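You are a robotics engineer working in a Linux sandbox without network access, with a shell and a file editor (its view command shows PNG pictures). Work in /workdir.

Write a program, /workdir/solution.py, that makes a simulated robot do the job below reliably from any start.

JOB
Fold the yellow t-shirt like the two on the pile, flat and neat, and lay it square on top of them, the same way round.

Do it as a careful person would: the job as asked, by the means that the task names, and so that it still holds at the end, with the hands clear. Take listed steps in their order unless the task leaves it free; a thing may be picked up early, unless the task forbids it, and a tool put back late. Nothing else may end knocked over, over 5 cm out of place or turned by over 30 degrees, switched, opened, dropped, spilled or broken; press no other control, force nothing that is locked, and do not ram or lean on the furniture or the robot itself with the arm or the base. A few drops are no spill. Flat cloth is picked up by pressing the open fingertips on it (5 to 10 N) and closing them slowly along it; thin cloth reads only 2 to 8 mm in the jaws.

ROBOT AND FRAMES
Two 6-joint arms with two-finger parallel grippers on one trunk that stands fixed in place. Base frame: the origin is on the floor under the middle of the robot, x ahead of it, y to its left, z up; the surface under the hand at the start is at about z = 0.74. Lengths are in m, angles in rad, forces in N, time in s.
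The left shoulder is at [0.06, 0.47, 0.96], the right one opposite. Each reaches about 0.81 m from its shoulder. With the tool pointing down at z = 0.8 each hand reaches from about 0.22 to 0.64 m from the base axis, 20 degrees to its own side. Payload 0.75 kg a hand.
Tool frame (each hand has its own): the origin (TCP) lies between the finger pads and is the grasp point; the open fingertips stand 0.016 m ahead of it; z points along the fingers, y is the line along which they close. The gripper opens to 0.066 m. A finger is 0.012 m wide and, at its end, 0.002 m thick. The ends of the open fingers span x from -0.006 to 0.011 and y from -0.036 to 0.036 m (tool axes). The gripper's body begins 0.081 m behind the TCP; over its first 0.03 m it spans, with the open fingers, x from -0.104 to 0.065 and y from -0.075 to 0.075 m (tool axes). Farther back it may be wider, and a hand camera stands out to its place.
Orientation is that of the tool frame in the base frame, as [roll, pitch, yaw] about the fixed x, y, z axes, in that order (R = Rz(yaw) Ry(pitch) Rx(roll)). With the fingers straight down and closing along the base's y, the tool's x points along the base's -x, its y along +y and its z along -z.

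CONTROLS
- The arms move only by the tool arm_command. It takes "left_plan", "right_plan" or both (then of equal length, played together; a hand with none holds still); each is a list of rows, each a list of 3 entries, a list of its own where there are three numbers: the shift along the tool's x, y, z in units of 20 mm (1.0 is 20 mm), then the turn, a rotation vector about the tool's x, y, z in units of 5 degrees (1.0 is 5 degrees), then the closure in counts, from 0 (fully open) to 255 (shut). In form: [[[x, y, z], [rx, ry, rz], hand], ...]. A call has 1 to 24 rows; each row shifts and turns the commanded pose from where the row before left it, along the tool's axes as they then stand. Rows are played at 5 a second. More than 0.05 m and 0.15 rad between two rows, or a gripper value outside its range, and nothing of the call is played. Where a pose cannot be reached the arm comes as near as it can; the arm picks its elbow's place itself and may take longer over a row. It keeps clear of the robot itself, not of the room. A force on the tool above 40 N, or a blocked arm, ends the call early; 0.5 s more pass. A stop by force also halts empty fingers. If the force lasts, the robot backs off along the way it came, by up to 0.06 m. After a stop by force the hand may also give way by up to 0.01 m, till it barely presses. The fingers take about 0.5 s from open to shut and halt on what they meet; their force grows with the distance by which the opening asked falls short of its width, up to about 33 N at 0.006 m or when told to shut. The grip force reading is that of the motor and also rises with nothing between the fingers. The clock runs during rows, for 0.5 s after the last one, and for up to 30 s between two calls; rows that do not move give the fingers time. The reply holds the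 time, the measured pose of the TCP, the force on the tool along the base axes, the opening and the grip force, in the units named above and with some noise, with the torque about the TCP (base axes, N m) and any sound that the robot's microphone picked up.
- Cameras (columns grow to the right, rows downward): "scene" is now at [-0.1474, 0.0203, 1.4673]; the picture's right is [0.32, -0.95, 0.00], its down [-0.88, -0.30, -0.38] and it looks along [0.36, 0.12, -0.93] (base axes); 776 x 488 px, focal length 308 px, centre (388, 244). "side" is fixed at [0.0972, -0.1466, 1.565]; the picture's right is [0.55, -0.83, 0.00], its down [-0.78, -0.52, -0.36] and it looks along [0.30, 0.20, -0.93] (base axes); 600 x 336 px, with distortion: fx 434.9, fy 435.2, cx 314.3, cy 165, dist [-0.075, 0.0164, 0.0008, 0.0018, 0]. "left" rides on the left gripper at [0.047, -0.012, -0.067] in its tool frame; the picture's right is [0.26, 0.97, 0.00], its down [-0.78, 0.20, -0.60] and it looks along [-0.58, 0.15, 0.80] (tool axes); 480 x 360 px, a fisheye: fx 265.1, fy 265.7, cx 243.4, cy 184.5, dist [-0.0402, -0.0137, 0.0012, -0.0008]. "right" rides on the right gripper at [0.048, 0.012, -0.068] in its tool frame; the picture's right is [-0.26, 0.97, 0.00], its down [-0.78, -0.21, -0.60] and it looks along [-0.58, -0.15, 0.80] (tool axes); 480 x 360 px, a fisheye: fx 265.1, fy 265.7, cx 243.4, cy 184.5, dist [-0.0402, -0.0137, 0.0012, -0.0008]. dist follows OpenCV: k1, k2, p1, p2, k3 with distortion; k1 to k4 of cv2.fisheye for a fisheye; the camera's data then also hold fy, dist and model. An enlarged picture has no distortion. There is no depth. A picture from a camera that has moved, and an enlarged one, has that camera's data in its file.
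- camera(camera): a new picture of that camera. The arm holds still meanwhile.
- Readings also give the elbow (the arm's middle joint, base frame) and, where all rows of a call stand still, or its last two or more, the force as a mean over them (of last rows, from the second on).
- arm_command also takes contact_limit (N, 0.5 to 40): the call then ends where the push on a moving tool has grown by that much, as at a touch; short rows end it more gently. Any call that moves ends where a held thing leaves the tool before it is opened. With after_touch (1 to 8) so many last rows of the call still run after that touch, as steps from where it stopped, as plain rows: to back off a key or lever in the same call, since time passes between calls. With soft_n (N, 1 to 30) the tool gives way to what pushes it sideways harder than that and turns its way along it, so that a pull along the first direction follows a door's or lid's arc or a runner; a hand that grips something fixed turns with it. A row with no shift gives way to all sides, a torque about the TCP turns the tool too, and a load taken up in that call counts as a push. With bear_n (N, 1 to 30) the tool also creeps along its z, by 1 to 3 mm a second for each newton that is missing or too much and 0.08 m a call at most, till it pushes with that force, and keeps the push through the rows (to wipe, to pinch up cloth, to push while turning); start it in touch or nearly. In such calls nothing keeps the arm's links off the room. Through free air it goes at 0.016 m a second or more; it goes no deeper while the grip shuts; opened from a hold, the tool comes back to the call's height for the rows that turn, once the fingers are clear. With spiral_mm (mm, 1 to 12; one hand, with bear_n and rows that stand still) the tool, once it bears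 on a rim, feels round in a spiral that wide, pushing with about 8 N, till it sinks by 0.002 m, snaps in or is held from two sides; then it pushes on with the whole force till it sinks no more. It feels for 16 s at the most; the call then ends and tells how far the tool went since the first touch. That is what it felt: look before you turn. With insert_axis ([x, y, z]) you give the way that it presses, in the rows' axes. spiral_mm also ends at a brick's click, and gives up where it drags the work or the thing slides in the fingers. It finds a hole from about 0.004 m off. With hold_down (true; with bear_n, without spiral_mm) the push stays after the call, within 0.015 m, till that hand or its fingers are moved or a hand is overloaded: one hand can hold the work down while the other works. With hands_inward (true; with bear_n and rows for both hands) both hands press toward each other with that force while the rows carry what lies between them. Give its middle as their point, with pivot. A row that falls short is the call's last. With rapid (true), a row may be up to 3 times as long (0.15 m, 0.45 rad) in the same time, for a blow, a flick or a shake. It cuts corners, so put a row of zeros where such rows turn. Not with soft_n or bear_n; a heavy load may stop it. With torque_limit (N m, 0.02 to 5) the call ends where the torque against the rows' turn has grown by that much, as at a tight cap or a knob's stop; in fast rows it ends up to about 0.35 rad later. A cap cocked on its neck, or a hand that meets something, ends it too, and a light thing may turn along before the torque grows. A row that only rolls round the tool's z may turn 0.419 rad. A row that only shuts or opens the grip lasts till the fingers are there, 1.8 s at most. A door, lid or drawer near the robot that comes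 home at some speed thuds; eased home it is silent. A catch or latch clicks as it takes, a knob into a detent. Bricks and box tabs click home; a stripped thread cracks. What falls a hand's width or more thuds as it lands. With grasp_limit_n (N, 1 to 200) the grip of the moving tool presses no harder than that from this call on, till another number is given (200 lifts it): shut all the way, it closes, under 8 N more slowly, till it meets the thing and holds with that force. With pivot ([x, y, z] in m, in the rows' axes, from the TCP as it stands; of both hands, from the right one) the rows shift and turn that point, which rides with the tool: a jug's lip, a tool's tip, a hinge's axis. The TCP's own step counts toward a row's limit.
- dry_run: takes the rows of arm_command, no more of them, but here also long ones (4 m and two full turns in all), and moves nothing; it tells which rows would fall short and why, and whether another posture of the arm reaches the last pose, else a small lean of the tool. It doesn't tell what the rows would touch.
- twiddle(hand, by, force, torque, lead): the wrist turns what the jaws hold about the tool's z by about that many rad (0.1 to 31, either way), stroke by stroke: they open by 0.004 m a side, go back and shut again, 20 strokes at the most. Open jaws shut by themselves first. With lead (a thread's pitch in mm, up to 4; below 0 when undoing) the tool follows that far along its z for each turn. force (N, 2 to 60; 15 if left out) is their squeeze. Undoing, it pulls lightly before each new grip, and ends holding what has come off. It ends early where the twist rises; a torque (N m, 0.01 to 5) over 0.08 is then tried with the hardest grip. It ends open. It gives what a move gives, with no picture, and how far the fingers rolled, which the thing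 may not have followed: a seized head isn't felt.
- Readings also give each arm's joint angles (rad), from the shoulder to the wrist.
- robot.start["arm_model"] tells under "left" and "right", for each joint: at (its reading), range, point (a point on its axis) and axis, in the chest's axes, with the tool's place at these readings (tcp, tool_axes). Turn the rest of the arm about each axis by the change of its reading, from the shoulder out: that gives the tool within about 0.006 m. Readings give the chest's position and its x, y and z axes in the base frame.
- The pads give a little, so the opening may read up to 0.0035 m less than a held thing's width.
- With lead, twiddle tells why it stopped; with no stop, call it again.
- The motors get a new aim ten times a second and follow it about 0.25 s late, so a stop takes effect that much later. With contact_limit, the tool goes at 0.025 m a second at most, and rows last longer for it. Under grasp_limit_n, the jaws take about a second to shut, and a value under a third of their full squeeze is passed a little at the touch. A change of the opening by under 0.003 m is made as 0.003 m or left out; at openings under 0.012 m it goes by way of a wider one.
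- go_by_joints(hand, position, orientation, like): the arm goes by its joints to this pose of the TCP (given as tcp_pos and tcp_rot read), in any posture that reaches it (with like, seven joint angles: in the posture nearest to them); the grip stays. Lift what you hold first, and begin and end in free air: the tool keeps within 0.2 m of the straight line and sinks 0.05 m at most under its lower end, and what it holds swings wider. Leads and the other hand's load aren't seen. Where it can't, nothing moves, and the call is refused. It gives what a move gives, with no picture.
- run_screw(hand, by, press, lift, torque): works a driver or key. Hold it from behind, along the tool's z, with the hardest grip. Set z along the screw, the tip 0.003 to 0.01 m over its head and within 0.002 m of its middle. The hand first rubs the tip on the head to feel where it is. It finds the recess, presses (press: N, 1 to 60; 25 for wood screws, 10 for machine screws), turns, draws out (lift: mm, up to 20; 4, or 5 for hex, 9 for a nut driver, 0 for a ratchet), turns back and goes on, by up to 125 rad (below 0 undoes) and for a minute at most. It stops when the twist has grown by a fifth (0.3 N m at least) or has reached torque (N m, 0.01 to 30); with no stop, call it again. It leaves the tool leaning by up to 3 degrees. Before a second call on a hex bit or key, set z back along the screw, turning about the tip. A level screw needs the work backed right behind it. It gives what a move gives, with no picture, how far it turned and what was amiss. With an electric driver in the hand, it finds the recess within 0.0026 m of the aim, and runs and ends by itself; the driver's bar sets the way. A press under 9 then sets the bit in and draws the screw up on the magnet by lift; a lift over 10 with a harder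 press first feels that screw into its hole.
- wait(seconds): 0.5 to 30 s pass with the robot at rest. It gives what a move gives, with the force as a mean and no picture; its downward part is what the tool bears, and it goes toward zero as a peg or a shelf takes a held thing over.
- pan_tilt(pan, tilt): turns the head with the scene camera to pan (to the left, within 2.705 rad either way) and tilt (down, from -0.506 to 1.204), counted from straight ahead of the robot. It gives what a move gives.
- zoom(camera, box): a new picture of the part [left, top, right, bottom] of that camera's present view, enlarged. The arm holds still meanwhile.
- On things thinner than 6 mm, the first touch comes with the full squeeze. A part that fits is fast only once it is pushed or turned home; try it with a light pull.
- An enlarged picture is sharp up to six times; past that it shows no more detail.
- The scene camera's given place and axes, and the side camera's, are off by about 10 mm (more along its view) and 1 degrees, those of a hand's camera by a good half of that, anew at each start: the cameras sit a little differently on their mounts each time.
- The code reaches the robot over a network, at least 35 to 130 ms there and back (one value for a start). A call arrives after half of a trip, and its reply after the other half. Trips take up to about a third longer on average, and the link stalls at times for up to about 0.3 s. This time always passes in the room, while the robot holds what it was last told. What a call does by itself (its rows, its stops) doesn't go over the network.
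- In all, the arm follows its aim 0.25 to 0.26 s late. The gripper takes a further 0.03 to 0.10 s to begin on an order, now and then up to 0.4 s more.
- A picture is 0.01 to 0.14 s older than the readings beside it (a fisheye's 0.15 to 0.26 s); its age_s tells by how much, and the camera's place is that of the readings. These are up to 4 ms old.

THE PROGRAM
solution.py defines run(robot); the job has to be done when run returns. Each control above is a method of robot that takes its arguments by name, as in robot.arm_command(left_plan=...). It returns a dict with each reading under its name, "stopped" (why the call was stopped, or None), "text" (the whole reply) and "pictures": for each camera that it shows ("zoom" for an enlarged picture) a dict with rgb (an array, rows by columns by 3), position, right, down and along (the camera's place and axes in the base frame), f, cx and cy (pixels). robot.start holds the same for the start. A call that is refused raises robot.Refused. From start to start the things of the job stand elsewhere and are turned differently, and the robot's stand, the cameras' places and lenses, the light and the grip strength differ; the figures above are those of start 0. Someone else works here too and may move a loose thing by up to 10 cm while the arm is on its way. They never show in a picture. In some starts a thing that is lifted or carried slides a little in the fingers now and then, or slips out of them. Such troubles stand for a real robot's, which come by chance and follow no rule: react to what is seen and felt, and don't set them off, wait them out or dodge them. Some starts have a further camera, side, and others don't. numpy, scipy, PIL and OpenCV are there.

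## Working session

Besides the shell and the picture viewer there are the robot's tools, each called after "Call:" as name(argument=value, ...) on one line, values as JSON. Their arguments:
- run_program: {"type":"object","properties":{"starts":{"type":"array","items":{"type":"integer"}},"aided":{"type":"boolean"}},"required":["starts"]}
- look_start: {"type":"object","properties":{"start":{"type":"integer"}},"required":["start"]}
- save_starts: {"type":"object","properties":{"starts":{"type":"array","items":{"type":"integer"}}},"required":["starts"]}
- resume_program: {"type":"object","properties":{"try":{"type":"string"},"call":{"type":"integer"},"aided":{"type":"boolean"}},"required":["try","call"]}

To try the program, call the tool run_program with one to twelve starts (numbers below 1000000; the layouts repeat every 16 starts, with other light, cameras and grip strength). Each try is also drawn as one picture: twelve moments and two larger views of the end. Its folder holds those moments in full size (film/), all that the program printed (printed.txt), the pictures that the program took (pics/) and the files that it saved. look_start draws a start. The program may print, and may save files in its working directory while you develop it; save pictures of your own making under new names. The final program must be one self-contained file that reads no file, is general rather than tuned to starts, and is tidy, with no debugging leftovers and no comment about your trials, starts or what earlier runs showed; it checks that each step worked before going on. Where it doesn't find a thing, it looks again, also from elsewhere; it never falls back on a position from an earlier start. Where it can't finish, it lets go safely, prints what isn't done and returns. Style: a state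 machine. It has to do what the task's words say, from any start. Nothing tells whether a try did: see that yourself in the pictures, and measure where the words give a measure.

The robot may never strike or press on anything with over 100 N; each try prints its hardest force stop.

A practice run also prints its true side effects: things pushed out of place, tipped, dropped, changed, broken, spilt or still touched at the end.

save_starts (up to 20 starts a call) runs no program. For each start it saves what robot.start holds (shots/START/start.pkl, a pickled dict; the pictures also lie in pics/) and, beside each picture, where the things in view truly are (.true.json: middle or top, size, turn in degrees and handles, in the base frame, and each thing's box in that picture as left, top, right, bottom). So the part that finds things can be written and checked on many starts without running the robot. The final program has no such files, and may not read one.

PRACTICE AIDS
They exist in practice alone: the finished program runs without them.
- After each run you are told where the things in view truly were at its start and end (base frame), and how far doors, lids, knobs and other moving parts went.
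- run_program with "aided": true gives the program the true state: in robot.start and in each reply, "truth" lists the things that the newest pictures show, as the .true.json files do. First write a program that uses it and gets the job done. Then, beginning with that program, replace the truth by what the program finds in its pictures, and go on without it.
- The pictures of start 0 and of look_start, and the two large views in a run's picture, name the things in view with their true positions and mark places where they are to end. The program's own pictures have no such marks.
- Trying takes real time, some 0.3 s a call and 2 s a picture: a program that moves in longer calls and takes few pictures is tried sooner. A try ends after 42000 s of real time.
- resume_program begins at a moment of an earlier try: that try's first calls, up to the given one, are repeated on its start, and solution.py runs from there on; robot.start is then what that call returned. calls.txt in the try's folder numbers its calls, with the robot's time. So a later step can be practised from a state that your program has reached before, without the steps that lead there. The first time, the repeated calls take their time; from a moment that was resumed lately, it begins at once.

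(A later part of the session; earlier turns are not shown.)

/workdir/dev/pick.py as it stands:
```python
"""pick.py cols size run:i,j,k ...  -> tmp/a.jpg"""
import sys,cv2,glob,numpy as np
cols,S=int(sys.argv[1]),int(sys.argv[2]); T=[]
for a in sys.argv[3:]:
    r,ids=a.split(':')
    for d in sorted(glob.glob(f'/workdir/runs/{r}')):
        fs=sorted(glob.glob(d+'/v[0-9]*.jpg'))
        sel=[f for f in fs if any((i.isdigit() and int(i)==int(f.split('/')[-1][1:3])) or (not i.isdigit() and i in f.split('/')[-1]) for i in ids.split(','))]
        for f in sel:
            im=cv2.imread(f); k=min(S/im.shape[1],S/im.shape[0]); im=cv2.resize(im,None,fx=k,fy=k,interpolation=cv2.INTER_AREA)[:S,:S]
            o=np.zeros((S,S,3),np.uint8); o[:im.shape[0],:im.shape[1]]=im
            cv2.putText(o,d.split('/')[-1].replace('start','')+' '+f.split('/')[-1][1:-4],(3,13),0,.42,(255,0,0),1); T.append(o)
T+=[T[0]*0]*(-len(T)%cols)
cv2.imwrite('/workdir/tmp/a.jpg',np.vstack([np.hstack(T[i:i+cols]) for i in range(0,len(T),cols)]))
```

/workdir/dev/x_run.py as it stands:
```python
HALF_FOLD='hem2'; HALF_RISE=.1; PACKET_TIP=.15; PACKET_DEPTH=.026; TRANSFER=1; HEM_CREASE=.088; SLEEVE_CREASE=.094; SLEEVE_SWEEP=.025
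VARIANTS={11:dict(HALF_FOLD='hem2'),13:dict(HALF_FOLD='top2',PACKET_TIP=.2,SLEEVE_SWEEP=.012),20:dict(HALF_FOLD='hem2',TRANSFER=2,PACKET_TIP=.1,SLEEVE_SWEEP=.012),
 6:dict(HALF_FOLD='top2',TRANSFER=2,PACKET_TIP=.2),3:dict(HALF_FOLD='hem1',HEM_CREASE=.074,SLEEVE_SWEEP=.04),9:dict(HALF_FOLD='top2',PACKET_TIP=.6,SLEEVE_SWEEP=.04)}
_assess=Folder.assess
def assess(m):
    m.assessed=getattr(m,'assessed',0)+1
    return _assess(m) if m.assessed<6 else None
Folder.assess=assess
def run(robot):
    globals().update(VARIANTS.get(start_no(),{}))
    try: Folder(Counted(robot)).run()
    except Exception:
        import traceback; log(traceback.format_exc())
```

Call:
run_program(starts=[11,13,20,6,3,9], aided=true)

```text
start 11: the program ran to its end; ended at 156 s after 106 calls; force stops 0; side effects: none; picture: runs/013_start11/film.png
truly, at the start (base frame, m): yellow t-shirt middle [0.419, 0.001, 0.763], its own corners (two of the hem, then the upper outer ends) [[0.33, 0.018, 0.742], [0.371, -0.064, 0.755], [0.435, -0.102, 0.752], [0.428, 0.108, 0.741]], the middle of its top edge [0.504, -0.073, 0.755], 24% lying open; folded blue t-shirt middle [0.34, -0.284, 0.77], turned -104.0 degrees; folded red t-shirt middle [0.344, -0.281, 0.75], turned -106.0 degrees
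truly, at the end (base frame, m): yellow t-shirt middle [0.527, 0.023, 0.752], its own corners (two of the hem, then the upper outer ends) [[0.535, 0.243, 0.775], [0.431, 0.129, 0.742], [0.503, -0.168, 0.744], [0.438, 0.048, 0.748]], the middle of its top edge [0.535, -0.122, 0.746], 38% lying open; folded blue t-shirt middle [0.34, -0.284, 0.77], turned -104.0 degrees; folded red t-shirt middle [0.344, -0.281, 0.75], turned -106.0 degrees

start 13: the program ran to its end; ended at 115 s after 81 calls; force stops 1, the hardest at 46 N; side effects: none; picture: runs/013_start13/film.png
truly, at the start (base frame, m): yellow t-shirt middle [0.327, 0.021, 0.763], its own corners (two of the hem, then the upper outer ends) [[0.236, 0.013, 0.742], [0.298, -0.055, 0.755], [0.37, -0.074, 0.752], [0.305, 0.126, 0.741]], the middle of its top edge [0.429, -0.027, 0.755], 24% lying open; folded blue t-shirt middle [0.348, -0.272, 0.77], turned -72.0 degrees; folded red t-shirt middle [0.351, -0.261, 0.75], turned -75.0 degrees
truly, at the end (base frame, m): yellow t-shirt middle [0.435, 0.04, 0.744], its own corners (two of the hem, then the upper outer ends) [[0.647, 0.134, 0.76], [0.593, -0.128, 0.758], [0.299, -0.148, 0.741], [0.388, 0.266, 0.747]], the middle of its top edge [0.26, 0.078, 0.742], 98% lying open; folded red t-shirt middle [0.351, -0.261, 0.75], turned -75.0 degrees; folded blue t-shirt middle [0.348, -0.272, 0.77], turned -72.0 degrees

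start 20: the program ran to its end; ended at 150 s after 102 calls; force stops 0; side effects: none; picture: runs/013_start20/film.png
truly, at the start (base frame, m): yellow t-shirt middle [0.391, -0.001, 0.763], its own corners (two of the hem, then the upper outer ends) [[0.3, -0.007, 0.742], [0.36, -0.076, 0.755], [0.432, -0.097, 0.752], [0.372, 0.105, 0.741]], the middle of its top edge [0.491, -0.052, 0.755], 24% lying open; folded blue t-shirt middle [0.399, -0.245, 0.77], turned -92.0 degrees; folded red t-shirt middle [0.404, -0.24, 0.75], turned -95.0 degrees
truly, at the end (base frame, m): yellow t-shirt middle [0.529, 0.056, 0.753], its own corners (two of the hem, then the upper outer ends) [[0.425, -0.058, 0.753], [0.545, -0.142, 0.767], [0.427, 0.064, 0.741], [0.542, 0.227, 0.741]], the middle of its top edge [0.537, 0.218, 0.771], 37% lying open; folded blue t-shirt middle [0.399, -0.245, 0.77], turned -92.0 degrees; folded red t-shirt middle [0.404, -0.24, 0.75], turned -95.0 degrees

start 6: the program ran to its end; ended at 170 s after 111 calls; force stops 0; side effects: none; picture: runs/013_start6/film.png
truly, at the start (base frame, m): yellow t-shirt middle [0.414, 0.078, 0.763], its own corners (two of the hem, then the upper outer ends) [[0.341, 0.023, 0.742], [0.429, -0.002, 0.755], [0.501, 0.02, 0.751], [0.341, 0.156, 0.741]], the middle of its top edge [0.526, 0.091, 0.755], 24% lying open; folded blue t-shirt middle [0.403, -0.187, 0.77], turned -103.0 degrees; folded red t-shirt middle [0.407, -0.183, 0.75], turned -106.0 degrees
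truly, at the end (base frame, m): yellow t-shirt middle [0.271, 0.351, 0.772], its own corners (two of the hem, then the upper outer ends) [[0.283, 0.347, 0.742], [0.283, 0.405, 0.742], [0.288, 0.308, 0.746], [0.323, 0.348, 0.758]], the middle of its top edge [0.314, 0.313, 0.781], 18% lying open; folded blue t-shirt middle [0.403, -0.187, 0.77], turned -103.0 degrees

start 3: the program ran to its end; ended at 142 s after 93 calls; force stops 0; side effects: none; picture: runs/013_start3/film.png
truly, at the start (base frame, m): yellow t-shirt middle [0.335, 0.007, 0.763], its own corners (two of the hem, then the upper outer ends) [[0.244, 0.0, 0.742], [0.305, -0.068, 0.755], [0.377, -0.089, 0.752], [0.315, 0.112, 0.741]], the middle of its top edge [0.436, -0.042, 0.755], 24% lying open; folded blue t-shirt middle [0.345, -0.295, 0.77], turned -80.0 degrees; folded red t-shirt middle [0.35, -0.286, 0.75], turned -83.0 degrees
truly, at the end (base frame, m): yellow t-shirt middle [0.402, -0.308, 0.79], its own corners (two of the hem, then the upper outer ends) [[0.439, -0.223, 0.759], [0.224, -0.263, 0.771], [0.448, -0.297, 0.797], [0.466, -0.289, 0.749]], the middle of its top edge [0.436, -0.287, 0.784], 32% lying open; folded blue t-shirt middle [0.345, -0.295, 0.77], turned -80.0 degrees; folded red t-shirt middle [0.35, -0.286, 0.75], turned -83.0 degrees

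start 9: the program ran to its end; ended at 152 s after 104 calls; force stops 0; side effects: none; picture: runs/013_start9/film.png
truly, at the start (base frame, m): yellow t-shirt middle [0.379, -0.071, 0.763], its own corners (two of the hem, then the upper outer ends) [[0.293, -0.102, 0.742], [0.37, -0.151, 0.755], [0.445, -0.151, 0.752], [0.331, 0.025, 0.741]], the middle of its top edge [0.489, -0.091, 0.755], 24% lying open; folded blue t-shirt middle [0.375, -0.293, 0.77], turned -79.0 degrees; folded red t-shirt middle [0.379, -0.283, 0.75], turned -81.0 degrees
truly, at the end (base frame, m): yellow t-shirt middle [0.53, -0.018, 0.752], its own corners (two of the hem, then the upper outer ends) [[0.54, 0.164, 0.758], [0.442, 0.081, 0.751], [0.503, -0.184, 0.748], [0.423, -0.004, 0.743]], the middle of its top edge [0.532, -0.185, 0.751], 38% lying open; folded blue t-shirt middle [0.375, -0.293, 0.77], turned -79.0 degrees; folded red t-shirt middle [0.379, -0.283, 0.75], turned -81.0 degrees
```

```bash
cd /workdir; for s in 11 13 20 6 3 9; do echo "=== $s"; grep -v "^  \. " runs/013_start$s/log.txt | grep -v "truth\|pinch\|STATE check_side\|camera" | cut -c1-170; done
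```

```text
=== 11
STATE survey call=0 t=0.0 real=0
STATE assess call=8 t=7.8 real=26
   hem 0.39 area 0.029 print False frame [0.479 0.317] [-0.357 -0.934]
   upper 0.31
STATE open_heap call=12 t=10.6 real=40
STATE spread call=15 t=16.9 real=257
   spot [0.53 0.01] [1. 0.]
STATE assess call=26 t=29.3 real=850
   hem 0.95 area 0.084 print True frame [0.685 0.01 ] [-1.     0.026]
   top 0.104 body 0.004 sleeve 0.207 cost 0.10 least 0.01
STATE hang_by_hem call=30 t=32.1 real=861
   spot [0.26 0.08] [ 0.985 -0.174] 0.25912074556189346
STATE assess call=38 t=47.8 real=1073
   hem 0.73 area 0.106 print False frame [0.254 0.086] [ 0.982 -0.189]
   top 0.009 body 0.018 sleeve 0.183 cost 0.03 least 0.04
STATE fold_corner call=42 t=51.2 real=1086
   score 0.81 frame [0.257 0.065] [ 0.986 -0.169] ends 0.006 0.382
STATE fold_sleeve call=49 t=64.6 real=1181
   score 0.79 frame [0.256 0.063] [ 0.987 -0.158] ends 0.006 0.382
   edge -1 [84. 89. 89. 88. 88. 88. 88. 87. 86. 83. 76. 67.]
STATE fold_corner call=56 t=76.6 real=1274
   score 0.78 frame [0.262 0.06 ] [ 0.991 -0.13 ] ends 0.005 0.382
   edge -1 [83. 87. 89. 88. 89. 89. 88. 88. 86. 84. 77. 68.]
STATE fold_sleeve call=63 t=89.4 real=1376
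   score 0.62 frame [0.261 0.063] [ 0.99 -0.14] ends 0.007 0.383
   edge 1 [ 87.  91.  99. 104. 105. 106. 105. 106. 100.  90.  76.  65.]
   edge -1 [85. 89. 90. 89. 90. 90. 89. 88. 87. 85. 76. 68.]
STATE fold_half call=70 t=101.0 real=1486
   FAILED the right hand holds no cloth
STATE recover call=73 t=107.5 real=1561
STATE assess call=76 t=114.2 real=1730
   hem 0.64 area 0.065 print False frame [0.458 0.333] [-0.119 -0.993]
   upper 0.47
STATE open_heap call=80 t=117.8 real=1744
STATE spread call=83 t=124.4 real=1807
   spot [0.53 0.01] [1. 0.]
STATE assess call=91 t=136.0 real=2073
   hem 0.53 area 0.047 print False frame [0.184 0.031] [ 1.    -0.016]
   upper 0.43
STATE open_heap call=95 t=138.8 real=2084
STATE spread call=98 t=144.7 real=2145
   spot [0.53 0.01] [1. 0.]
STATE assess call=106 t=155.9 real=2580
=== 13
STATE survey call=0 t=0.0 real=0
STATE assess call=8 t=8.2 real=27
   hem 0.39 area 0.029 print False frame [0.316 0.337] [-0.124 -0.992]
   upper 0.31
STATE open_heap call=12 t=11.2 real=43
STATE spread call=15 t=17.8 real=240
   spot [0.53 0.02] [1. 0.]
STATE assess call=25 t=30.1 real=860
   hem 0.70 area 0.042 print False frame [0.186 0.098] [ 0.975 -0.224]
   upper 0.39
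STATE open_heap call=29 t=32.9 real=884
STATE spread call=32 t=40.0 real=968
   spot [0.53 0.02] [1. 0.]
STATE assess call=40 t=51.0 real=1143
   hem 0.64 area 0.075 print False frame [ 0.186 -0.018] [1.    0.006]
   upper 0.67
STATE hang_by_sleeves call=44 t=54.0 real=1159
STATE spread call=47 t=60.6 real=1203
   spot [0.53 0.02] [1. 0.]
STATE assess call=55 t=72.2 real=1423
   hem 0.82 area 0.070 print False frame [0.723 0.049] [-0.991 -0.136]
   upper 0.52
STATE open_heap call=59 t=75.0 real=1441
   TEXT ['time_s: 80.4', "left joints allow a turn about the tool's z of: [2.094, -3.84]", "right joints allow a turn about the tool's z of: [3.84, -2.094]", 'stops so fa
STATE spread call=63 t=86.2 real=1608
   spot [0.53 0.02] [1. 0.]
STATE assess call=69 t=95.7 real=1818
   hem 0.86 area 0.071 print False frame [0.73  0.037] [-0.997 -0.083]
   top 0.156 body 0.068 sleeve 0.191 cost 0.66 least 0.01
STATE hang_by_hem call=73 t=98.5 real=1839
   spot [0.26 0.1 ] [ 0.966 -0.259] 0.25912074556189346
STATE assess call=81 t=115.2 real=2080
=== 20
STATE survey call=0 t=0.0 real=0
STATE assess call=8 t=8.6 real=30
   hem 0.41 area 0.029 print False frame [0.368 0.323] [-0.125 -0.992]
   upper 0.31
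STATE open_heap call=12 t=11.7 real=45
STATE spread call=15 t=18.3 real=257
   spot [0.53 0.04] [1. 0.]
STATE assess call=26 t=31.6 real=851
   hem 0.92 area 0.091 print True frame [0.681 0.032] [-1.     0.012]
   top 0.093 body 0.004 sleeve 0.204 cost 0.14 least 0.02
STATE hang_by_hem call=30 t=34.6 real=863
   spot [0.27 0.14] [ 0.94  -0.342] 0.2591207455618935
STATE assess call=38 t=51.4 real=1076
   hem 0.73 area 0.108 print False frame [0.278 0.173] [ 0.886 -0.463]
   top 0.011 body 0.017 sleeve 0.192 cost 0.06 least 0.04
STATE fold_corner call=42 t=54.9 real=1086
   score 0.86 frame [0.276 0.153] [ 0.909 -0.417] ends 0.006 0.381
STATE fold_sleeve call=49 t=68.7 real=1172
   score 0.85 frame [0.275 0.149] [ 0.914 -0.405] ends 0.008 0.381
   edge -1 [84. 87. 86. 85. 88. 89. 90. 90. 89. 87. 83. 73.]
STATE fold_corner call=56 t=81.5 real=1261
   score 0.74 frame [0.283 0.151] [ 0.909 -0.416] ends 0.009 0.379
   edge -1 [84. 87. 86. 85. 87. 88. 89. 90. 89. 85. 81. 71.]
STATE fold_sleeve call=63 t=94.8 real=1358
   score 0.55 frame [0.283 0.156] [ 0.904 -0.428] ends 0.013 0.382
   edge 1 [ 90.  99. 100.  96.  97.  99. 105. 107. 105. 102. 105.  87.]
   edge -1 [85. 88. 88. 88. 90. 90. 91. 91. 90. 86. 82. 73.]
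STATE fold_half call=70 t=106.6 real=1455
   FAILED the shirt lies out of reach
STATE recover call=70 t=106.6 real=1455
STATE assess call=74 t=110.7 real=1464
   hem 0.70 area 0.068 print False frame [0.558 0.353] [-0.447 -0.895]
   upper 0.48
STATE open_heap call=78 t=111.9 real=1471
STATE spread call=81 t=119.1 real=1525
   spot [0.53 0.04] [1. 0.]
STATE assess call=88 t=129.6 real=1754
   hem 0.61 area 0.050 print False frame [0.187 0.085] [ 0.999 -0.037]
   upper 0.43
STATE open_heap call=92 t=132.5 real=1765
STATE spread call=95 t=139.2 real=1830
   spot [0.53 0.04] [1. 0.]
STATE assess call=102 t=149.8 real=2077
=== 6
STATE survey call=0 t=0.0 real=0
STATE assess call=8 t=8.4 real=28
   hem 0.43 area 0.030 print False frame [0.243 0.336] [ 0.399 -0.917]
   upper 0.33
STATE open_heap call=12 t=11.4 real=43
STATE spread call=15 t=18.7 real=251
   spot [0.53 0.14] [1. 0.]
STATE assess call=26 t=32.5 real=840
   hem 0.95 area 0.096 print True frame [0.654 0.141] [-1.   -0.01]
   top 0.078 body 0.002 sleeve 0.213 cost 0.55 least 0.08
STATE hang_by_hem call=30 t=35.8 real=854
   spot [0.28 0.21] [ 0.866 -0.5  ] 0.25912074556189346
STATE assess call=38 t=53.5 real=1082
   hem 0.83 area 0.104 print False frame [0.269 0.213] [ 0.859 -0.512]
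   top 0.005 body 0.012 sleeve 0.182 cost 0.19 least 0.06
STATE fold_corner call=42 t=57.0 real=1092
   score 0.75 frame [0.265 0.19 ] [ 0.883 -0.468] ends 0.002 0.383
STATE fold_sleeve call=49 t=70.8 real=1180
   score 0.73 frame [0.257 0.169] [ 0.913 -0.408] ends -0.001 0.381
   edge -1 [73. 89. 94. 91. 88. 89. 90. 90. 86. 79. 71. 63.]
STATE fold_corner call=56 t=83.5 real=1277
   score 0.70 frame [0.256 0.161] [ 0.932 -0.362] ends -0.002 0.385
   edge -1 [67. 85. 89. 90. 88. 88. 89. 89. 86. 80. 74. 66.]
STATE fold_sleeve call=63 t=96.7 real=1382
   score 0.57 frame [0.263 0.177] [ 0.921 -0.389] ends 0.003 0.384
   edge 1 [79. 82. 86. 90. 92. 92. 90. 88. 88. 89. 81. 59.]
   edge -1 [ 82.  99. 104. 104. 101. 100. 100.  99.  96.  89.  81.  73.]
STATE fold_half call=70 t=108.6 real=1483
STATE check_packet call=76 t=120.8 real=1668
   packet [0.221 0.184] [-0.112 -0.096] [0.113 0.093] pile [0.169 0.18 ]
STATE lay_on_pile call=80 t=124.6 real=1693
   FAILED the right hand holds no cloth
STATE recover call=83 t=131.4 real=1764
STATE assess call=86 t=137.7 real=1925
   hem 0.52 area 0.037 print True frame [ 0.442 -0.222] [0.505 0.863]
   upper 0.41
STATE open_heap call=90 t=141.0 real=1946
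STATE spread call=93 t=148.0 real=2017
   spot [0.53 0.14] [1. 0.]
   TEXT ['time_s: 157.0', "left joints allow a turn about the tool's z of: [1.92, -4.014]", "right joints allow a turn about the tool's z of: [3.316, -2.618]", 'stopped i
   FAILED stopped in row 1 (right hand): the held thing left the tool; the commanded pose is now the measured one
STATE recover call=100 t=157.0 real=2165
STATE assess call=103 t=163.4 real=2286
   hem 0.41 area 0.021 print True frame [0.598 0.419] [-1. -0.]
   upper 0.33
STATE open_heap call=107 t=165.7 real=2412
   FAILED the shirt lies out of reach
STATE recover call=107 t=165.7 real=2412
STATE assess call=111 t=170.3 real=2429
=== 3
STATE survey call=0 t=0.0 real=0
STATE assess call=8 t=8.6 real=28
   hem 0.40 area 0.030 print False frame [0.313 0.318] [-0.106 -0.994]
   upper 0.31
STATE open_heap call=12 t=11.7 real=44
STATE spread call=15 t=18.3 real=253
   spot [ 0.53 -0.01] [1. 0.]
STATE assess call=26 t=31.9 real=842
   hem 0.96 area 0.098 print True frame [ 0.674 -0.009] [-1.     0.011]
   top 0.074 body 0.002 sleeve 0.210 cost 0.05 least 0.01
STATE hang_by_hem call=30 t=34.8 real=855
   spot [0.26 0.07] [ 0.985 -0.174] 0.2591207455618935
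STATE assess call=38 t=51.4 real=1068
   hem 0.77 area 0.114 print False frame [0.245 0.066] [ 0.984 -0.179]
   top 0.000 body 0.009 sleeve 0.210 cost 0.09 least 0.03
STATE fold_corner call=42 t=54.9 real=1079
   score 0.89 frame [0.249 0.059] [ 0.985 -0.173] ends 0.001 0.387
STATE fold_sleeve call=49 t=69.0 real=1173
   score 0.65 frame [0.253 0.08 ] [ 0.972 -0.235] ends 0.003 0.388
   edge -1 [79. 85. 86. 86. 85. 84. 82. 72. 66. 57. 49. 39.]
STATE fold_corner call=56 t=81.7 real=1256
   score 0.61 frame [0.259 0.071] [ 0.991 -0.137] ends 0.004 0.383
   edge -1 [73. 83. 85. 88. 91. 92. 91. 86. 82. 77. 72. 65.]
STATE fold_sleeve call=63 t=95.3 real=1351
   score 0.67 frame [0.258 0.073] [ 0.992 -0.127] ends 0.005 0.384
   edge 1 [75. 83. 87. 89. 90. 90. 89. 89. 82. 57. 42. 37.]
   edge -1 [70. 82. 86. 90. 94. 96. 95. 91. 87. 82. 76. 71.]
STATE fold_half call=70 t=107.3 real=1440
STATE check_packet call=76 t=119.3 real=1591
   packet [0.184 0.248] [-0.093 -0.129] [0.099 0.127] pile [0.172 0.184]
STATE lay_on_pile call=80 t=122.1 real=1617
STATE check_pile call=90 t=139.0 real=1925
   result size [0.157 0.284] off [ 0.016 -0.019] turn 2.0000000000000027 [-0.065 -0.167] [0.1   0.127] pile [0.172 0.184]
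=== 9
STATE survey call=0 t=0.0 real=0
STATE assess call=8 t=7.9 real=28
   hem 0.43 area 0.030 print False frame [0.301 0.227] [ 0.111 -0.994]
   upper 0.33
STATE open_heap call=12 t=10.9 real=42
STATE spread call=15 t=17.2 real=239
   spot [0.53 0.  ] [1. 0.]
STATE assess call=26 t=29.9 real=832
   hem 0.96 area 0.095 print True frame [0.673 0.   ] [-1.     0.008]
   top 0.080 body 0.004 sleeve 0.213 cost 0.04 least 0.01
STATE hang_by_hem call=30 t=32.7 real=845
   spot [0.26 0.07] [ 0.985 -0.174] 0.2591207455618935
STATE assess call=38 t=48.6 real=1068
   hem 0.77 area 0.110 print False frame [0.258 0.07 ] [ 0.985 -0.173]
   top 0.004 body 0.012 sleeve 0.205 cost 0.03 least 0.03
STATE fold_corner call=42 t=52.0 real=1079
   score 0.95 frame [0.263 0.05 ] [ 0.988 -0.155] ends 0.002 0.385
STATE fold_sleeve call=49 t=65.5 real=1165
   score 0.77 frame [0.266 0.062] [ 0.984 -0.177] ends 0.003 0.385
   edge -1 [77. 84. 87. 86. 87. 86. 86. 85. 85. 84. 77. 67.]
STATE fold_corner call=56 t=77.6 real=1261
   score 0.84 frame [0.273 0.06 ] [ 0.991 -0.136] ends 0.002 0.384
   edge -1 [76. 83. 87. 87. 89. 89. 89. 88. 88. 87. 79. 70.]
STATE fold_sleeve call=63 t=90.5 real=1356
   score 0.82 frame [0.273 0.06 ] [ 0.994 -0.111] ends 0.005 0.384
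   edge 1 [85. 88. 89. 89. 89. 91. 92. 92. 91. 90. 87. 76.]
   edge -1 [76. 85. 88. 89. 92. 93. 94. 94. 95. 94. 87. 78.]
STATE fold_half call=70 t=102.0 real=1461
   FAILED the left hand holds no cloth
STATE recover call=73 t=108.0 real=1515
STATE assess call=76 t=113.2 real=1646
   hem 0.68 area 0.066 print False frame [0.47  0.334] [-0.174 -0.985]
   upper 0.47
STATE open_heap call=80 t=116.4 real=1661
STATE spread call=83 t=123.1 real=1729
   spot [0.53 0.  ] [1. 0.]
STATE assess call=90 t=133.5 real=1968
   hem 0.69 area 0.053 print False frame [ 0.195 -0.039] [1.    0.015]
   upper 0.40
STATE open_heap call=94 t=136.4 real=1980
STATE spread call=97 t=142.5 real=2038
   spot [0.53 0.  ] [1. 0.]
STATE assess call=104 t=152.4 real=2226
```

```bash
cd /workdir; for s in 11 13 20 6 3 9; do echo $s $(ls runs/013_start$s | grep "^v" | sed 's/.jpg//' | tr '\n' ' '); done; for s in 11 9 6; do grep -A5 "STATE fold_half\|STATE lay_on" runs/013_start$s/log.txt | cut -c1-260; done; sed -n '/STATE open_heap call=12/,/STATE assess/p' runs/013_start9/log.txt | cut -c1-200
```

```text
11 v00_assess v01_hang v02_assess v03_hang v04_assess v05_check_side v06_check_side v07_check_side v08_check_side v09_assess v10_hang v11_assess v12_hang
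13 v00_assess v01_hang v02_assess v03_hang v04_assess v05_hang v06_assess v07_hang v08_assess v09_hang
20 v00_assess v01_hang v02_assess v03_hang v04_assess v05_check_side v06_check_side v07_check_side v08_check_side v09_assess v10_hang v11_assess v12_hang
6 v00_assess v01_hang v02_assess v03_hang v04_assess v05_check_side v06_check_side v07_check_side v08_check_side v09_half v10_check_packet v11_assess v12_assess
3 v00_assess v01_hang v02_assess v03_hang v04_assess v05_check_side v06_check_side v07_check_side v08_check_side v09_half v10_check_packet v11_packet v12_over v13_laid v14_check_pile
9 v00_assess v01_hang v02_assess v03_hang v04_assess v05_check_side v06_check_side v07_check_side v08_check_side v09_assess v10_hang v11_assess v12_hang
STATE fold_half call=70 t=101.0 real=1486
   pinch left meet [0.619 0.075] place [0.636 0.091] cost 1.38 fingers [ 0.443 -0.467 -0.765] y [0.725 0.688 0.   ] right meet [ 0.602 -0.048] place [ 0.622 -0.061] cost 0.87 fingers [ 0.359  0.535 -0.765] y [-0.83   0.557  0.   ]
  . t=104.8 real=1495 n=14 l:[0.632 0.092 0.785] lag[-4  0  0] F[-15   8   4] o=47.6 r:[ 0.616 -0.063  0.786] lag[-5 -2  1] F[-10  -6   3] o=47.6
  . t=107.5 real=1561 n=10 l:[0.623 0.078 0.744] lag[ 1  3 -9] F[16 -9 -6] o=1.8 r:[ 0.608 -0.051  0.745] lag[ 3 -5 -8] F[13  6 -5] o=0.0
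   FAILED the right hand holds no cloth
STATE recover call=73 t=107.5 real=1561
STATE fold_half call=70 t=102.0 real=1461
   pinch left meet [0.326 0.118] place [0.303 0.116] cost 0.30 fingers [ 0.054 -0.476 -0.878] y [0.994 0.113 0.   ] right meet [ 0.297 -0.007] place [ 0.275 -0.005] cost 0.29 fingers [ 0.063  0.561 -0.825] y [-0.994  0.111  0.   ]
  . t=105.3 real=1468 n=12 l:[0.306 0.116 0.79 ] lag[3 1 5] F[-3  4  4] o=46.0 r:[ 0.272 -0.009  0.788] lag[-3 -4  3] F[-4 -6  5] o=46.2
  . t=108.0 real=1515 n=10 l:[0.324 0.117 0.748] lag[ 0 -1 -5] F[ 4 -6 -8] o=0.0 r:[ 0.296 -0.005  0.749] lag[-3  0 -4] F[ 3  6 -7] o=2.2
   FAILED the left hand holds no cloth
STATE recover call=73 t=108.0 real=1515
STATE fold_half call=70 t=108.6 real=1483
   pinch left meet [0.325 0.22 ] place [0.304 0.229] cost 0.44 fingers [-0.186 -0.442 -0.878] y [ 0.921 -0.389  0.   ] right meet [0.289 0.096] place [0.267 0.095] cost 0.46 fingers [-0.024  0.479 -0.878] y [-0.999 -0.05   0.   ]
  . t=112.5 real=1491 n=14 l:[0.304 0.23  0.79 ] lag[0 1 5] F[-2  2  4] o=46.2 r:[0.266 0.091 0.787] lag[ 0 -4  2] F[ -5 -11   2] o=45.8
  . t=115.3 real=1544 n=10 l:[0.323 0.219 0.749] lag[-2  0 -4] F[ 2 -2 -7] o=1.4 r:[0.287 0.095 0.741] lag[ -2  -4 -12] F[ 0  2 -5] o=2.3
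  . t=117.4 real=1593 n=7 l:[0.47  0.157 0.859] lag[-4 -1  0] F[-12   6   1] o=1.2 r:[0.425 0.037 0.861] lag[ 1 -2  2] F[-12 -14   0] o=2.3
  . t=120.8 real=1668 n=13 l:[0.641 0.085 0.83 ] lag[ -3   0 -20] F[13 -8 -4] o=22.2 r:[ 0.58  -0.025  0.835] lag[ -1   2 -15] F[15 10 -4] o=22.3
--
STATE lay_on_pile call=80 t=124.6 real=1693
   pinch left meet [0.5   0.133] place [0.482 0.145] cost 0.53 fingers [-0.088 -0.502 -0.86 ] y [ 0.875 -0.452  0.174] right meet [0.435 0.032] place [0.416 0.043] cost 0.29 fingers [ 0.439  0.391 -0.809] y [-0.807  0.568 -0.164]
  . t=128.6 real=1703 n=14 l:[0.479 0.147 0.785] lag[-3  2  0] F[-10   5   4] o=44.2 r:[0.416 0.039 0.787] lag[ 0 -4  2] F[ -6 -11   4] o=44.3
  . t=131.4 real=1764 n=10 l:[0.501 0.133 0.749] lag[-2  1 -7] F[ 0 -1 -2] o=6.2 r:[0.432 0.03  0.74 ] lag[ -3  -5 -16] F[ 2  4 -7] o=0.0
   FAILED the right hand holds no cloth
STATE recover call=83 t=131.4 real=1764
STATE open_heap call=12 t=10.9 real=42
   pinch left meet [0.328 0.019] place [0.323 0.017] cost 0.10 fingers [ 0.119 -0.271 -0.955] y [0.916 0.402 0.   ] right meet [ 0.45  -0.145] place [ 0.456 -0.146] cost 0.28 fingers [ 0.045  0.292 -0
  . t=14.5 real=63 n=12 l:[0.324 0.018 0.79 ] lag[1 1 5] F[-1  3  4] o=46.0 r:[ 0.454 -0.146  0.787] lag[-2 -1  2] F[-7 -5  3] o=46.0
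  . t=17.2 real=239 n=10 l:[0.329 0.022 0.742] lag[  1   4 -11] F[ 4 -7 -7] o=4.0 r:[ 0.45  -0.145  0.744] lag[-1 -1 -9] F[10  6 -6] o=3.6
STATE spread call=15 t=17.2 real=239
   spot [0.53 0.  ] [1. 0.]
  . t=18.6 real=340 n=3 l:[0.328 0.023 0.857] lag[  0   5 -13] F[ 1  0 -6] o=4.0 r:[ 0.447 -0.147  0.856] lag[ -4  -2 -14] F[ 1  1 -6] o=3.6
  . t=20.3 real=454 n=6 l:[0.281 0.119 1.032] lag[ 1 -1 -8] F[ 0 -2 -6] o=3.8 r:[ 0.28  -0.121  1.031] lag[ 0 -1 -9] F[ 1  0 -5] o=3.6
  . t=21.1 real=495 n=1 l:[0.28  0.119 1.072] lag[ 0 -1 -8] F[ 1 -2 -4] o=3.8 r:[ 0.281 -0.121  1.072] lag[ 1 -1 -8] F[ 1  1 -4] o=3.6
  . t=21.9 real=534 n=1 l:[0.28  0.132 1.077] lag[ 0 -3 -3] F[  5 -10   4] o=3.8 r:[ 0.281 -0.134  1.077] lag[ 1  1 -3] F[6 8 4] o=3.6
  . t=22.6 real=567 n=1 l:[0.281 0.147 1.078] lag[ 1 -3 -2] F[ 6 -8  4] o=3.8 r:[ 0.28  -0.149  1.077] lag[ 0  1 -3] F[6 9 5] o=3.6
  . t=23.4 real=600 n=1 l:[0.28  0.163 1.078] lag[ 0 -2 -2] F[ 6 -8  3] o=3.8 r:[ 0.281 -0.163  1.077] lag[ 1  2 -3] F[7 9 4] o=3.6
  . t=24.1 real=628 n=1 l:[0.281 0.177 1.078] lag[ 1 -3 -2] F[ 5 -8  2] o=3.8 r:[ 0.28  -0.178  1.078] lag[ 0  2 -2] F[7 7 4] o=3.6
  . t=24.9 real=656 n=1 l:[0.281 0.193 1.078] lag[ 1 -2 -2] F[ 7 -8  3] o=3.8 r:[ 0.279 -0.194  1.078] lag[-1  1 -2] F[6 8 3] o=3.6
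  . t=28.2 real=790 n=13 l:[0.535 0.197 0.766] lag[5 2 6] F[1 0 4] o=4.0 r:[ 0.533 -0.194  0.767] lag[3 1 7] F[2 0 3] o=3.6
  . t=29.9 real=832 n=6 l:[0.525 0.22  0.825] lag[ -5   0 -15] F[ 1  0 -5] o=21.8 r:[ 0.522 -0.22   0.827] lag[ -8   0 -13] F[ 0  0 -7] o=21.6
STATE assess call=26 t=29.9 real=832
```

```bash
cd /workdir; python3 dev/pick.py 5 310 013_start11:4,6,7,8,9 013_start9:4,6,7,8,9 013_start20:4,5,6,7,8
```

```text
(no output)
```

View /workdir/tmp/a.jpg

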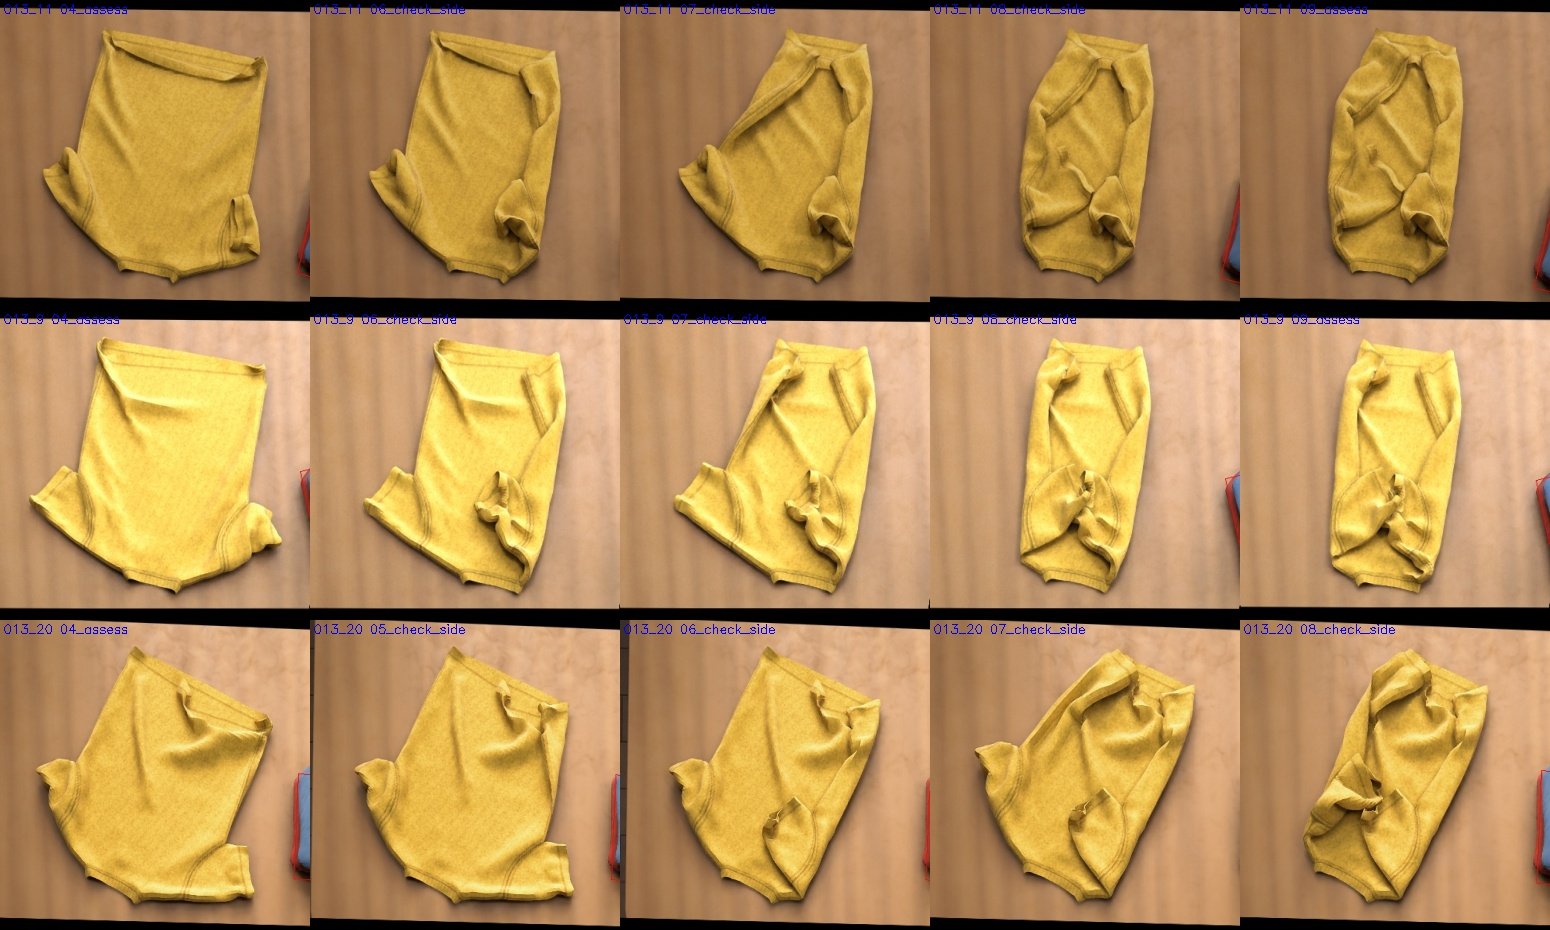

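```bash
cd /workdir; python3 dev/pick.py 5 310 013_start6:4,8,9,10,11 013_start3:4,8,9,10,11,12,13,14 013_start13:1,2
```

```text
(no output)
```

View /workdir/tmp/a.jpg

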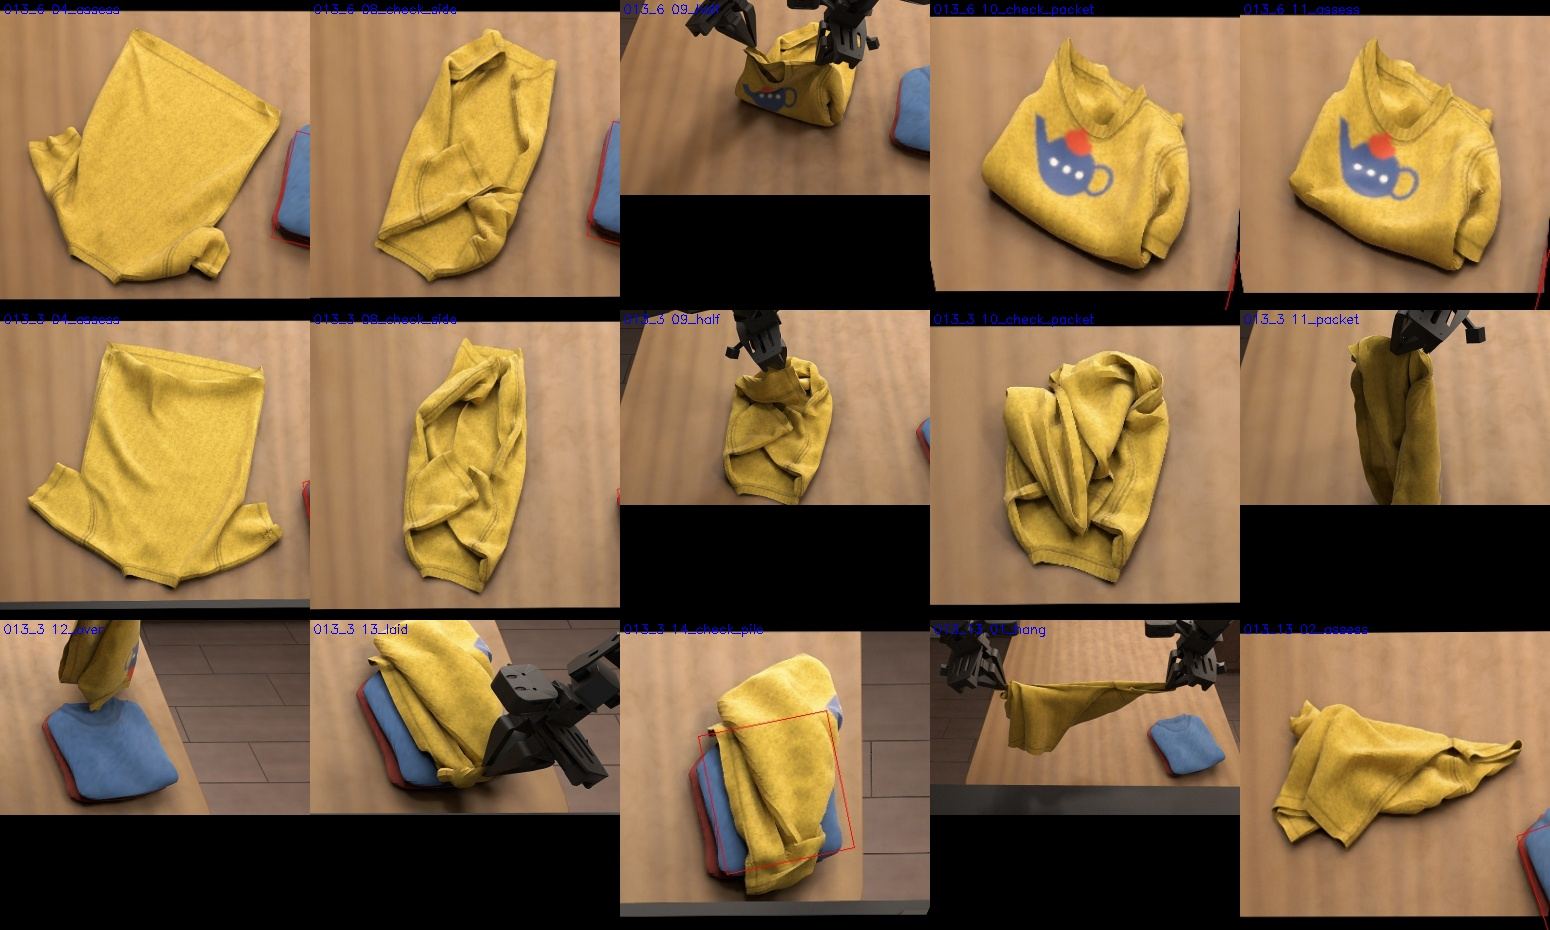

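```bash
cd /workdir; cp -r dev/src dev/src_013; cp dev/x_run.py dev/src_013/x_run.txt
grep -B3 -A3 "TEXT" runs/013_start13/log.txt | cut -c1-420; grep "truth" runs/013_start6/log.txt | cut -c1-200; sed -n 14,27p runs/013_start9/calls.txt; which gcc cc g++ clang tcc
```

```text
   pinch left meet [0.519 0.225] place [0.514 0.222] cost 0.23 fingers [ 0.149 -0.255 -0.955] y [0.864 0.504 0.   ] right meet [ 0.521 -0.179] place [ 0.526 -0.182] cost 0.23 fingers [ 0.127  0.267 -0.955] y [-0.903  0.43   0.   ]
  . t=78.7 real=1447 n=11 l:[0.512 0.223 0.789] lag[-3  1  4] F[-8  4  3] o=46.0 r:[ 0.522 -0.184  0.787] lag[-4 -2  2] F[-8 -5  2] o=46.2
  . t=80.4 real=1468 n=10 l:[0.511 0.218 0.741] lag[-10  -7 -12] F[-1  0 -1] o=15.2 r:[ 0.524 -0.179  0.744] lag[ 0 -1 -9] F[-1 -2  5] o=34.1
   TEXT ['time_s: 80.4', "left joints allow a turn about the tool's z of: [2.094, -3.84]", "right joints allow a turn about the tool's z of: [3.84, -2.094]", 'stops so far: 1, the hardest at 46 N', 'stopped in row 6 (right hand): the force on the tool passed its limit at 46 N (the readings are from after the stop); the commanded pose is now the measured one']
  . t=86.2 real=1608 n=2 l:[0.516 0.227 0.745] lag[-5  3 -8] F[-4  2 -4] o=3.7 r:[ 0.519 -0.178  0.743] lag[ -5   0 -10] F[ 4  2 -6] o=2.9
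STATE spread call=63 t=86.2 real=1608
   spot [0.53 0.02] [1. 0.]
   truth look [[0.341, 0.023, 0.742], [0.429, -0.002, 0.755], [0.501, 0.02, 0.751], [0.341, 0.156, 0.741]] [0.526, 0.091, 0.755] open 0.24 top 0.8
   truth look [[0.276, 0.287, 0.742], [0.275, 0.002, 0.742], [0.529, -0.064, 0.753], [0.529, 0.348, 0.753]] [0.581, 0.132, 0.742] open 0.81 top 0.776
   truth look [[0.676, 0.14, 0.751], [0.535, -0.093, 0.75], [0.268, 0.018, 0.754], [0.478, 0.316, 0.749]] [0.281, 0.209, 0.742] open 0.9 top 0.771
   truth look [[0.676, 0.138, 0.751], [0.564, -0.003, 0.763], [0.272, 0.009, 0.753], [0.478, 0.316, 0.749]] [0.281, 0.199, 0.742] open 0.84 top 0.772
   truth look [[0.676, 0.138, 0.751], [0.561, 0.027, 0.755], [0.362, 0.061, 0.766], [0.478, 0.316, 0.749]] [0.281, 0.196, 0.742] open 0.77 top 0.778
   truth look [[0.622, 0.05, 0.766], [0.571, 0.03, 0.755], [0.369, 0.056, 0.765], [0.482, 0.317, 0.749]] [0.287, 0.196, 0.742] open 0.7 top 0.778
   truth look [[0.606, 0.041, 0.769], [0.571, 0.03, 0.755], [0.369, 0.056, 0.765], [0.398, 0.074, 0.751]] [0.288, 0.197, 0.742] open 0.56 top 0.779
   truth look [[0.606, 0.035, 0.756], [0.572, 0.022, 0.75], [0.452, -0.012, 0.76], [0.484, 0.045, 0.747]] [0.624, 0.04, 0.761] open 0.32 top 0.784
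   truth look [[0.616, 0.03, 0.754], [0.585, 0.017, 0.75], [0.465, -0.023, 0.76], [0.494, 0.037, 0.747]] [0.633, 0.036, 0.759] open 0.32 top 0.785
   truth look [[0.283, 0.347, 0.742], [0.283, 0.405, 0.742], [0.288, 0.308, 0.746], [0.323, 0.348, 0.758]] [0.314, 0.313, 0.781] open 0.18 top 0.843
14 14.6 s zoom
15 17.2 s arm_command
16 18.6 s arm_command
17 20.3 s arm_command
18 21.1 s arm_command
19 21.9 s arm_command
20 22.6 s arm_command
21 23.4 s arm_command
22 24.1 s arm_command
23 24.9 s arm_command
24 24.9 s zoom
25 28.2 s arm_command
26 29.9 s arm_command
27 32.7 s arm_commandwhich: no gcc in (/usr/local/sbin:/usr/local/bin:/usr/sbin:/usr/bin:/sbin:/bin)
which: no cc in (/usr/local/sbin:/usr/local/bin:/usr/sbin:/usr/bin:/sbin:/bin)
which: no g++ in (/usr/local/sbin:/usr/local/bin:/usr/sbin:/usr/bin:/sbin:/bin)
which: no clang in (/usr/local/sbin:/usr/local/bin:/usr/sbin:/usr/bin:/sbin:/bin)
which: no tcc in (/usr/local/sbin:/usr/local/bin:/usr/sbin:/usr/bin:/sbin:/bin)
```

```bash
cd /workdir; sed -n '/STATE open_heap call=12/,/STATE assess/p' runs/013_start13/log.txt | cut -c1-250; python3 dev/pick.py 6 260 013_start13:0,1,3,4,5,6,7,8 013_start9:0,1 013_start3:0,1
```

```text
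STATE open_heap call=12 t=11.2 real=43
   pinch left meet [0.3   0.121] place [0.295 0.119] cost 0.18 fingers [ 0.062 -0.289 -0.955] y [0.978 0.209 0.   ] right meet [ 0.376 -0.066] place [ 0.382 -0.067] cost 0.22 fingers [ 0.04   0.293 -0.955] y [-0.991  0.135 -0.   ]
  . t=15.1 real=63 n=12 l:[0.296 0.119 0.787] lag[1 0 2] F[-2  4  3] o=46.0 r:[ 0.382 -0.068  0.788] lag[ 0 -2  3] F[-4 -4  3] o=46.0
  . t=17.8 real=240 n=10 l:[0.299 0.12  0.748] lag[-1 -1 -5] F[ 4 -5 -8] o=4.6 r:[ 0.376 -0.065  0.745] lag[ 0  0 -8] F[ 6  7 -7] o=2.4
STATE spread call=15 t=17.8 real=240
   spot [0.53 0.02] [1. 0.]
  . t=19.2 real=340 n=3 l:[0.298 0.123 0.861] lag[-1  2 -9] F[ 0  1 -6] o=4.6 r:[ 0.372 -0.067  0.857] lag[ -4  -2 -13] F[ 0  2 -6] o=2.4
  . t=20.8 real=437 n=5 l:[0.278 0.141 1.031] lag[-2  1 -9] F[ 0 -1 -6] o=4.6 r:[ 0.28  -0.101  1.031] lag[ 0 -1 -9] F[ 1  1 -6] o=2.4
  . t=21.6 real=481 n=1 l:[0.278 0.14  1.07 ] lag[ -2   0 -10] F[-1 -1 -6] o=4.6 r:[ 0.28  -0.101  1.073] lag[ 0 -1 -7] F[ 2  1 -5] o=2.4
  . t=22.4 real=526 n=1 l:[0.28  0.153 1.078] lag[ 0 -2 -2] F[ 6 -8  3] o=4.6 r:[ 0.281 -0.113  1.078] lag[ 1  2 -2] F[ 7 11  5] o=2.4
  . t=23.2 real=570 n=1 l:[0.278 0.165 1.078] lag[-2 -5 -2] F[  6 -10   4] o=4.6 r:[ 0.278 -0.126  1.076] lag[-2  4 -4] F[ 6 12  4] o=2.4
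  . t=24.0 real=613 n=1 l:[0.275 0.176 1.079] lag[-5 -9 -1] F[  6 -14   4] o=4.6 r:[ 0.274 -0.137  1.077] lag[-6  8 -3] F[ 7 14  5] o=2.4
  . t=24.9 real=650 n=1 l:[0.272 0.186 1.08 ] lag[ -8 -14   0] F[  6 -20   3] o=4.6 r:[ 0.269 -0.147  1.078] lag[-11  13  -2] F[ 6 19  4] o=2.4
  . t=28.3 real=809 n=13 l:[0.526 0.177 0.767] lag[ -4 -15   7] F[ 3 -5  4] o=4.4 r:[ 0.525 -0.137  0.766] lag[-5 15  6] F[2 4 3] o=2.4
  . t=30.1 real=860 n=6 l:[0.523 0.215 0.826] lag[ -7  -2 -14] F[-1 -1 -6] o=21.6 r:[ 0.524 -0.176  0.824] lag[ -6   1 -16] F[ 1  1 -6] o=21.6
STATE assess call=25 t=30.1 real=860
```

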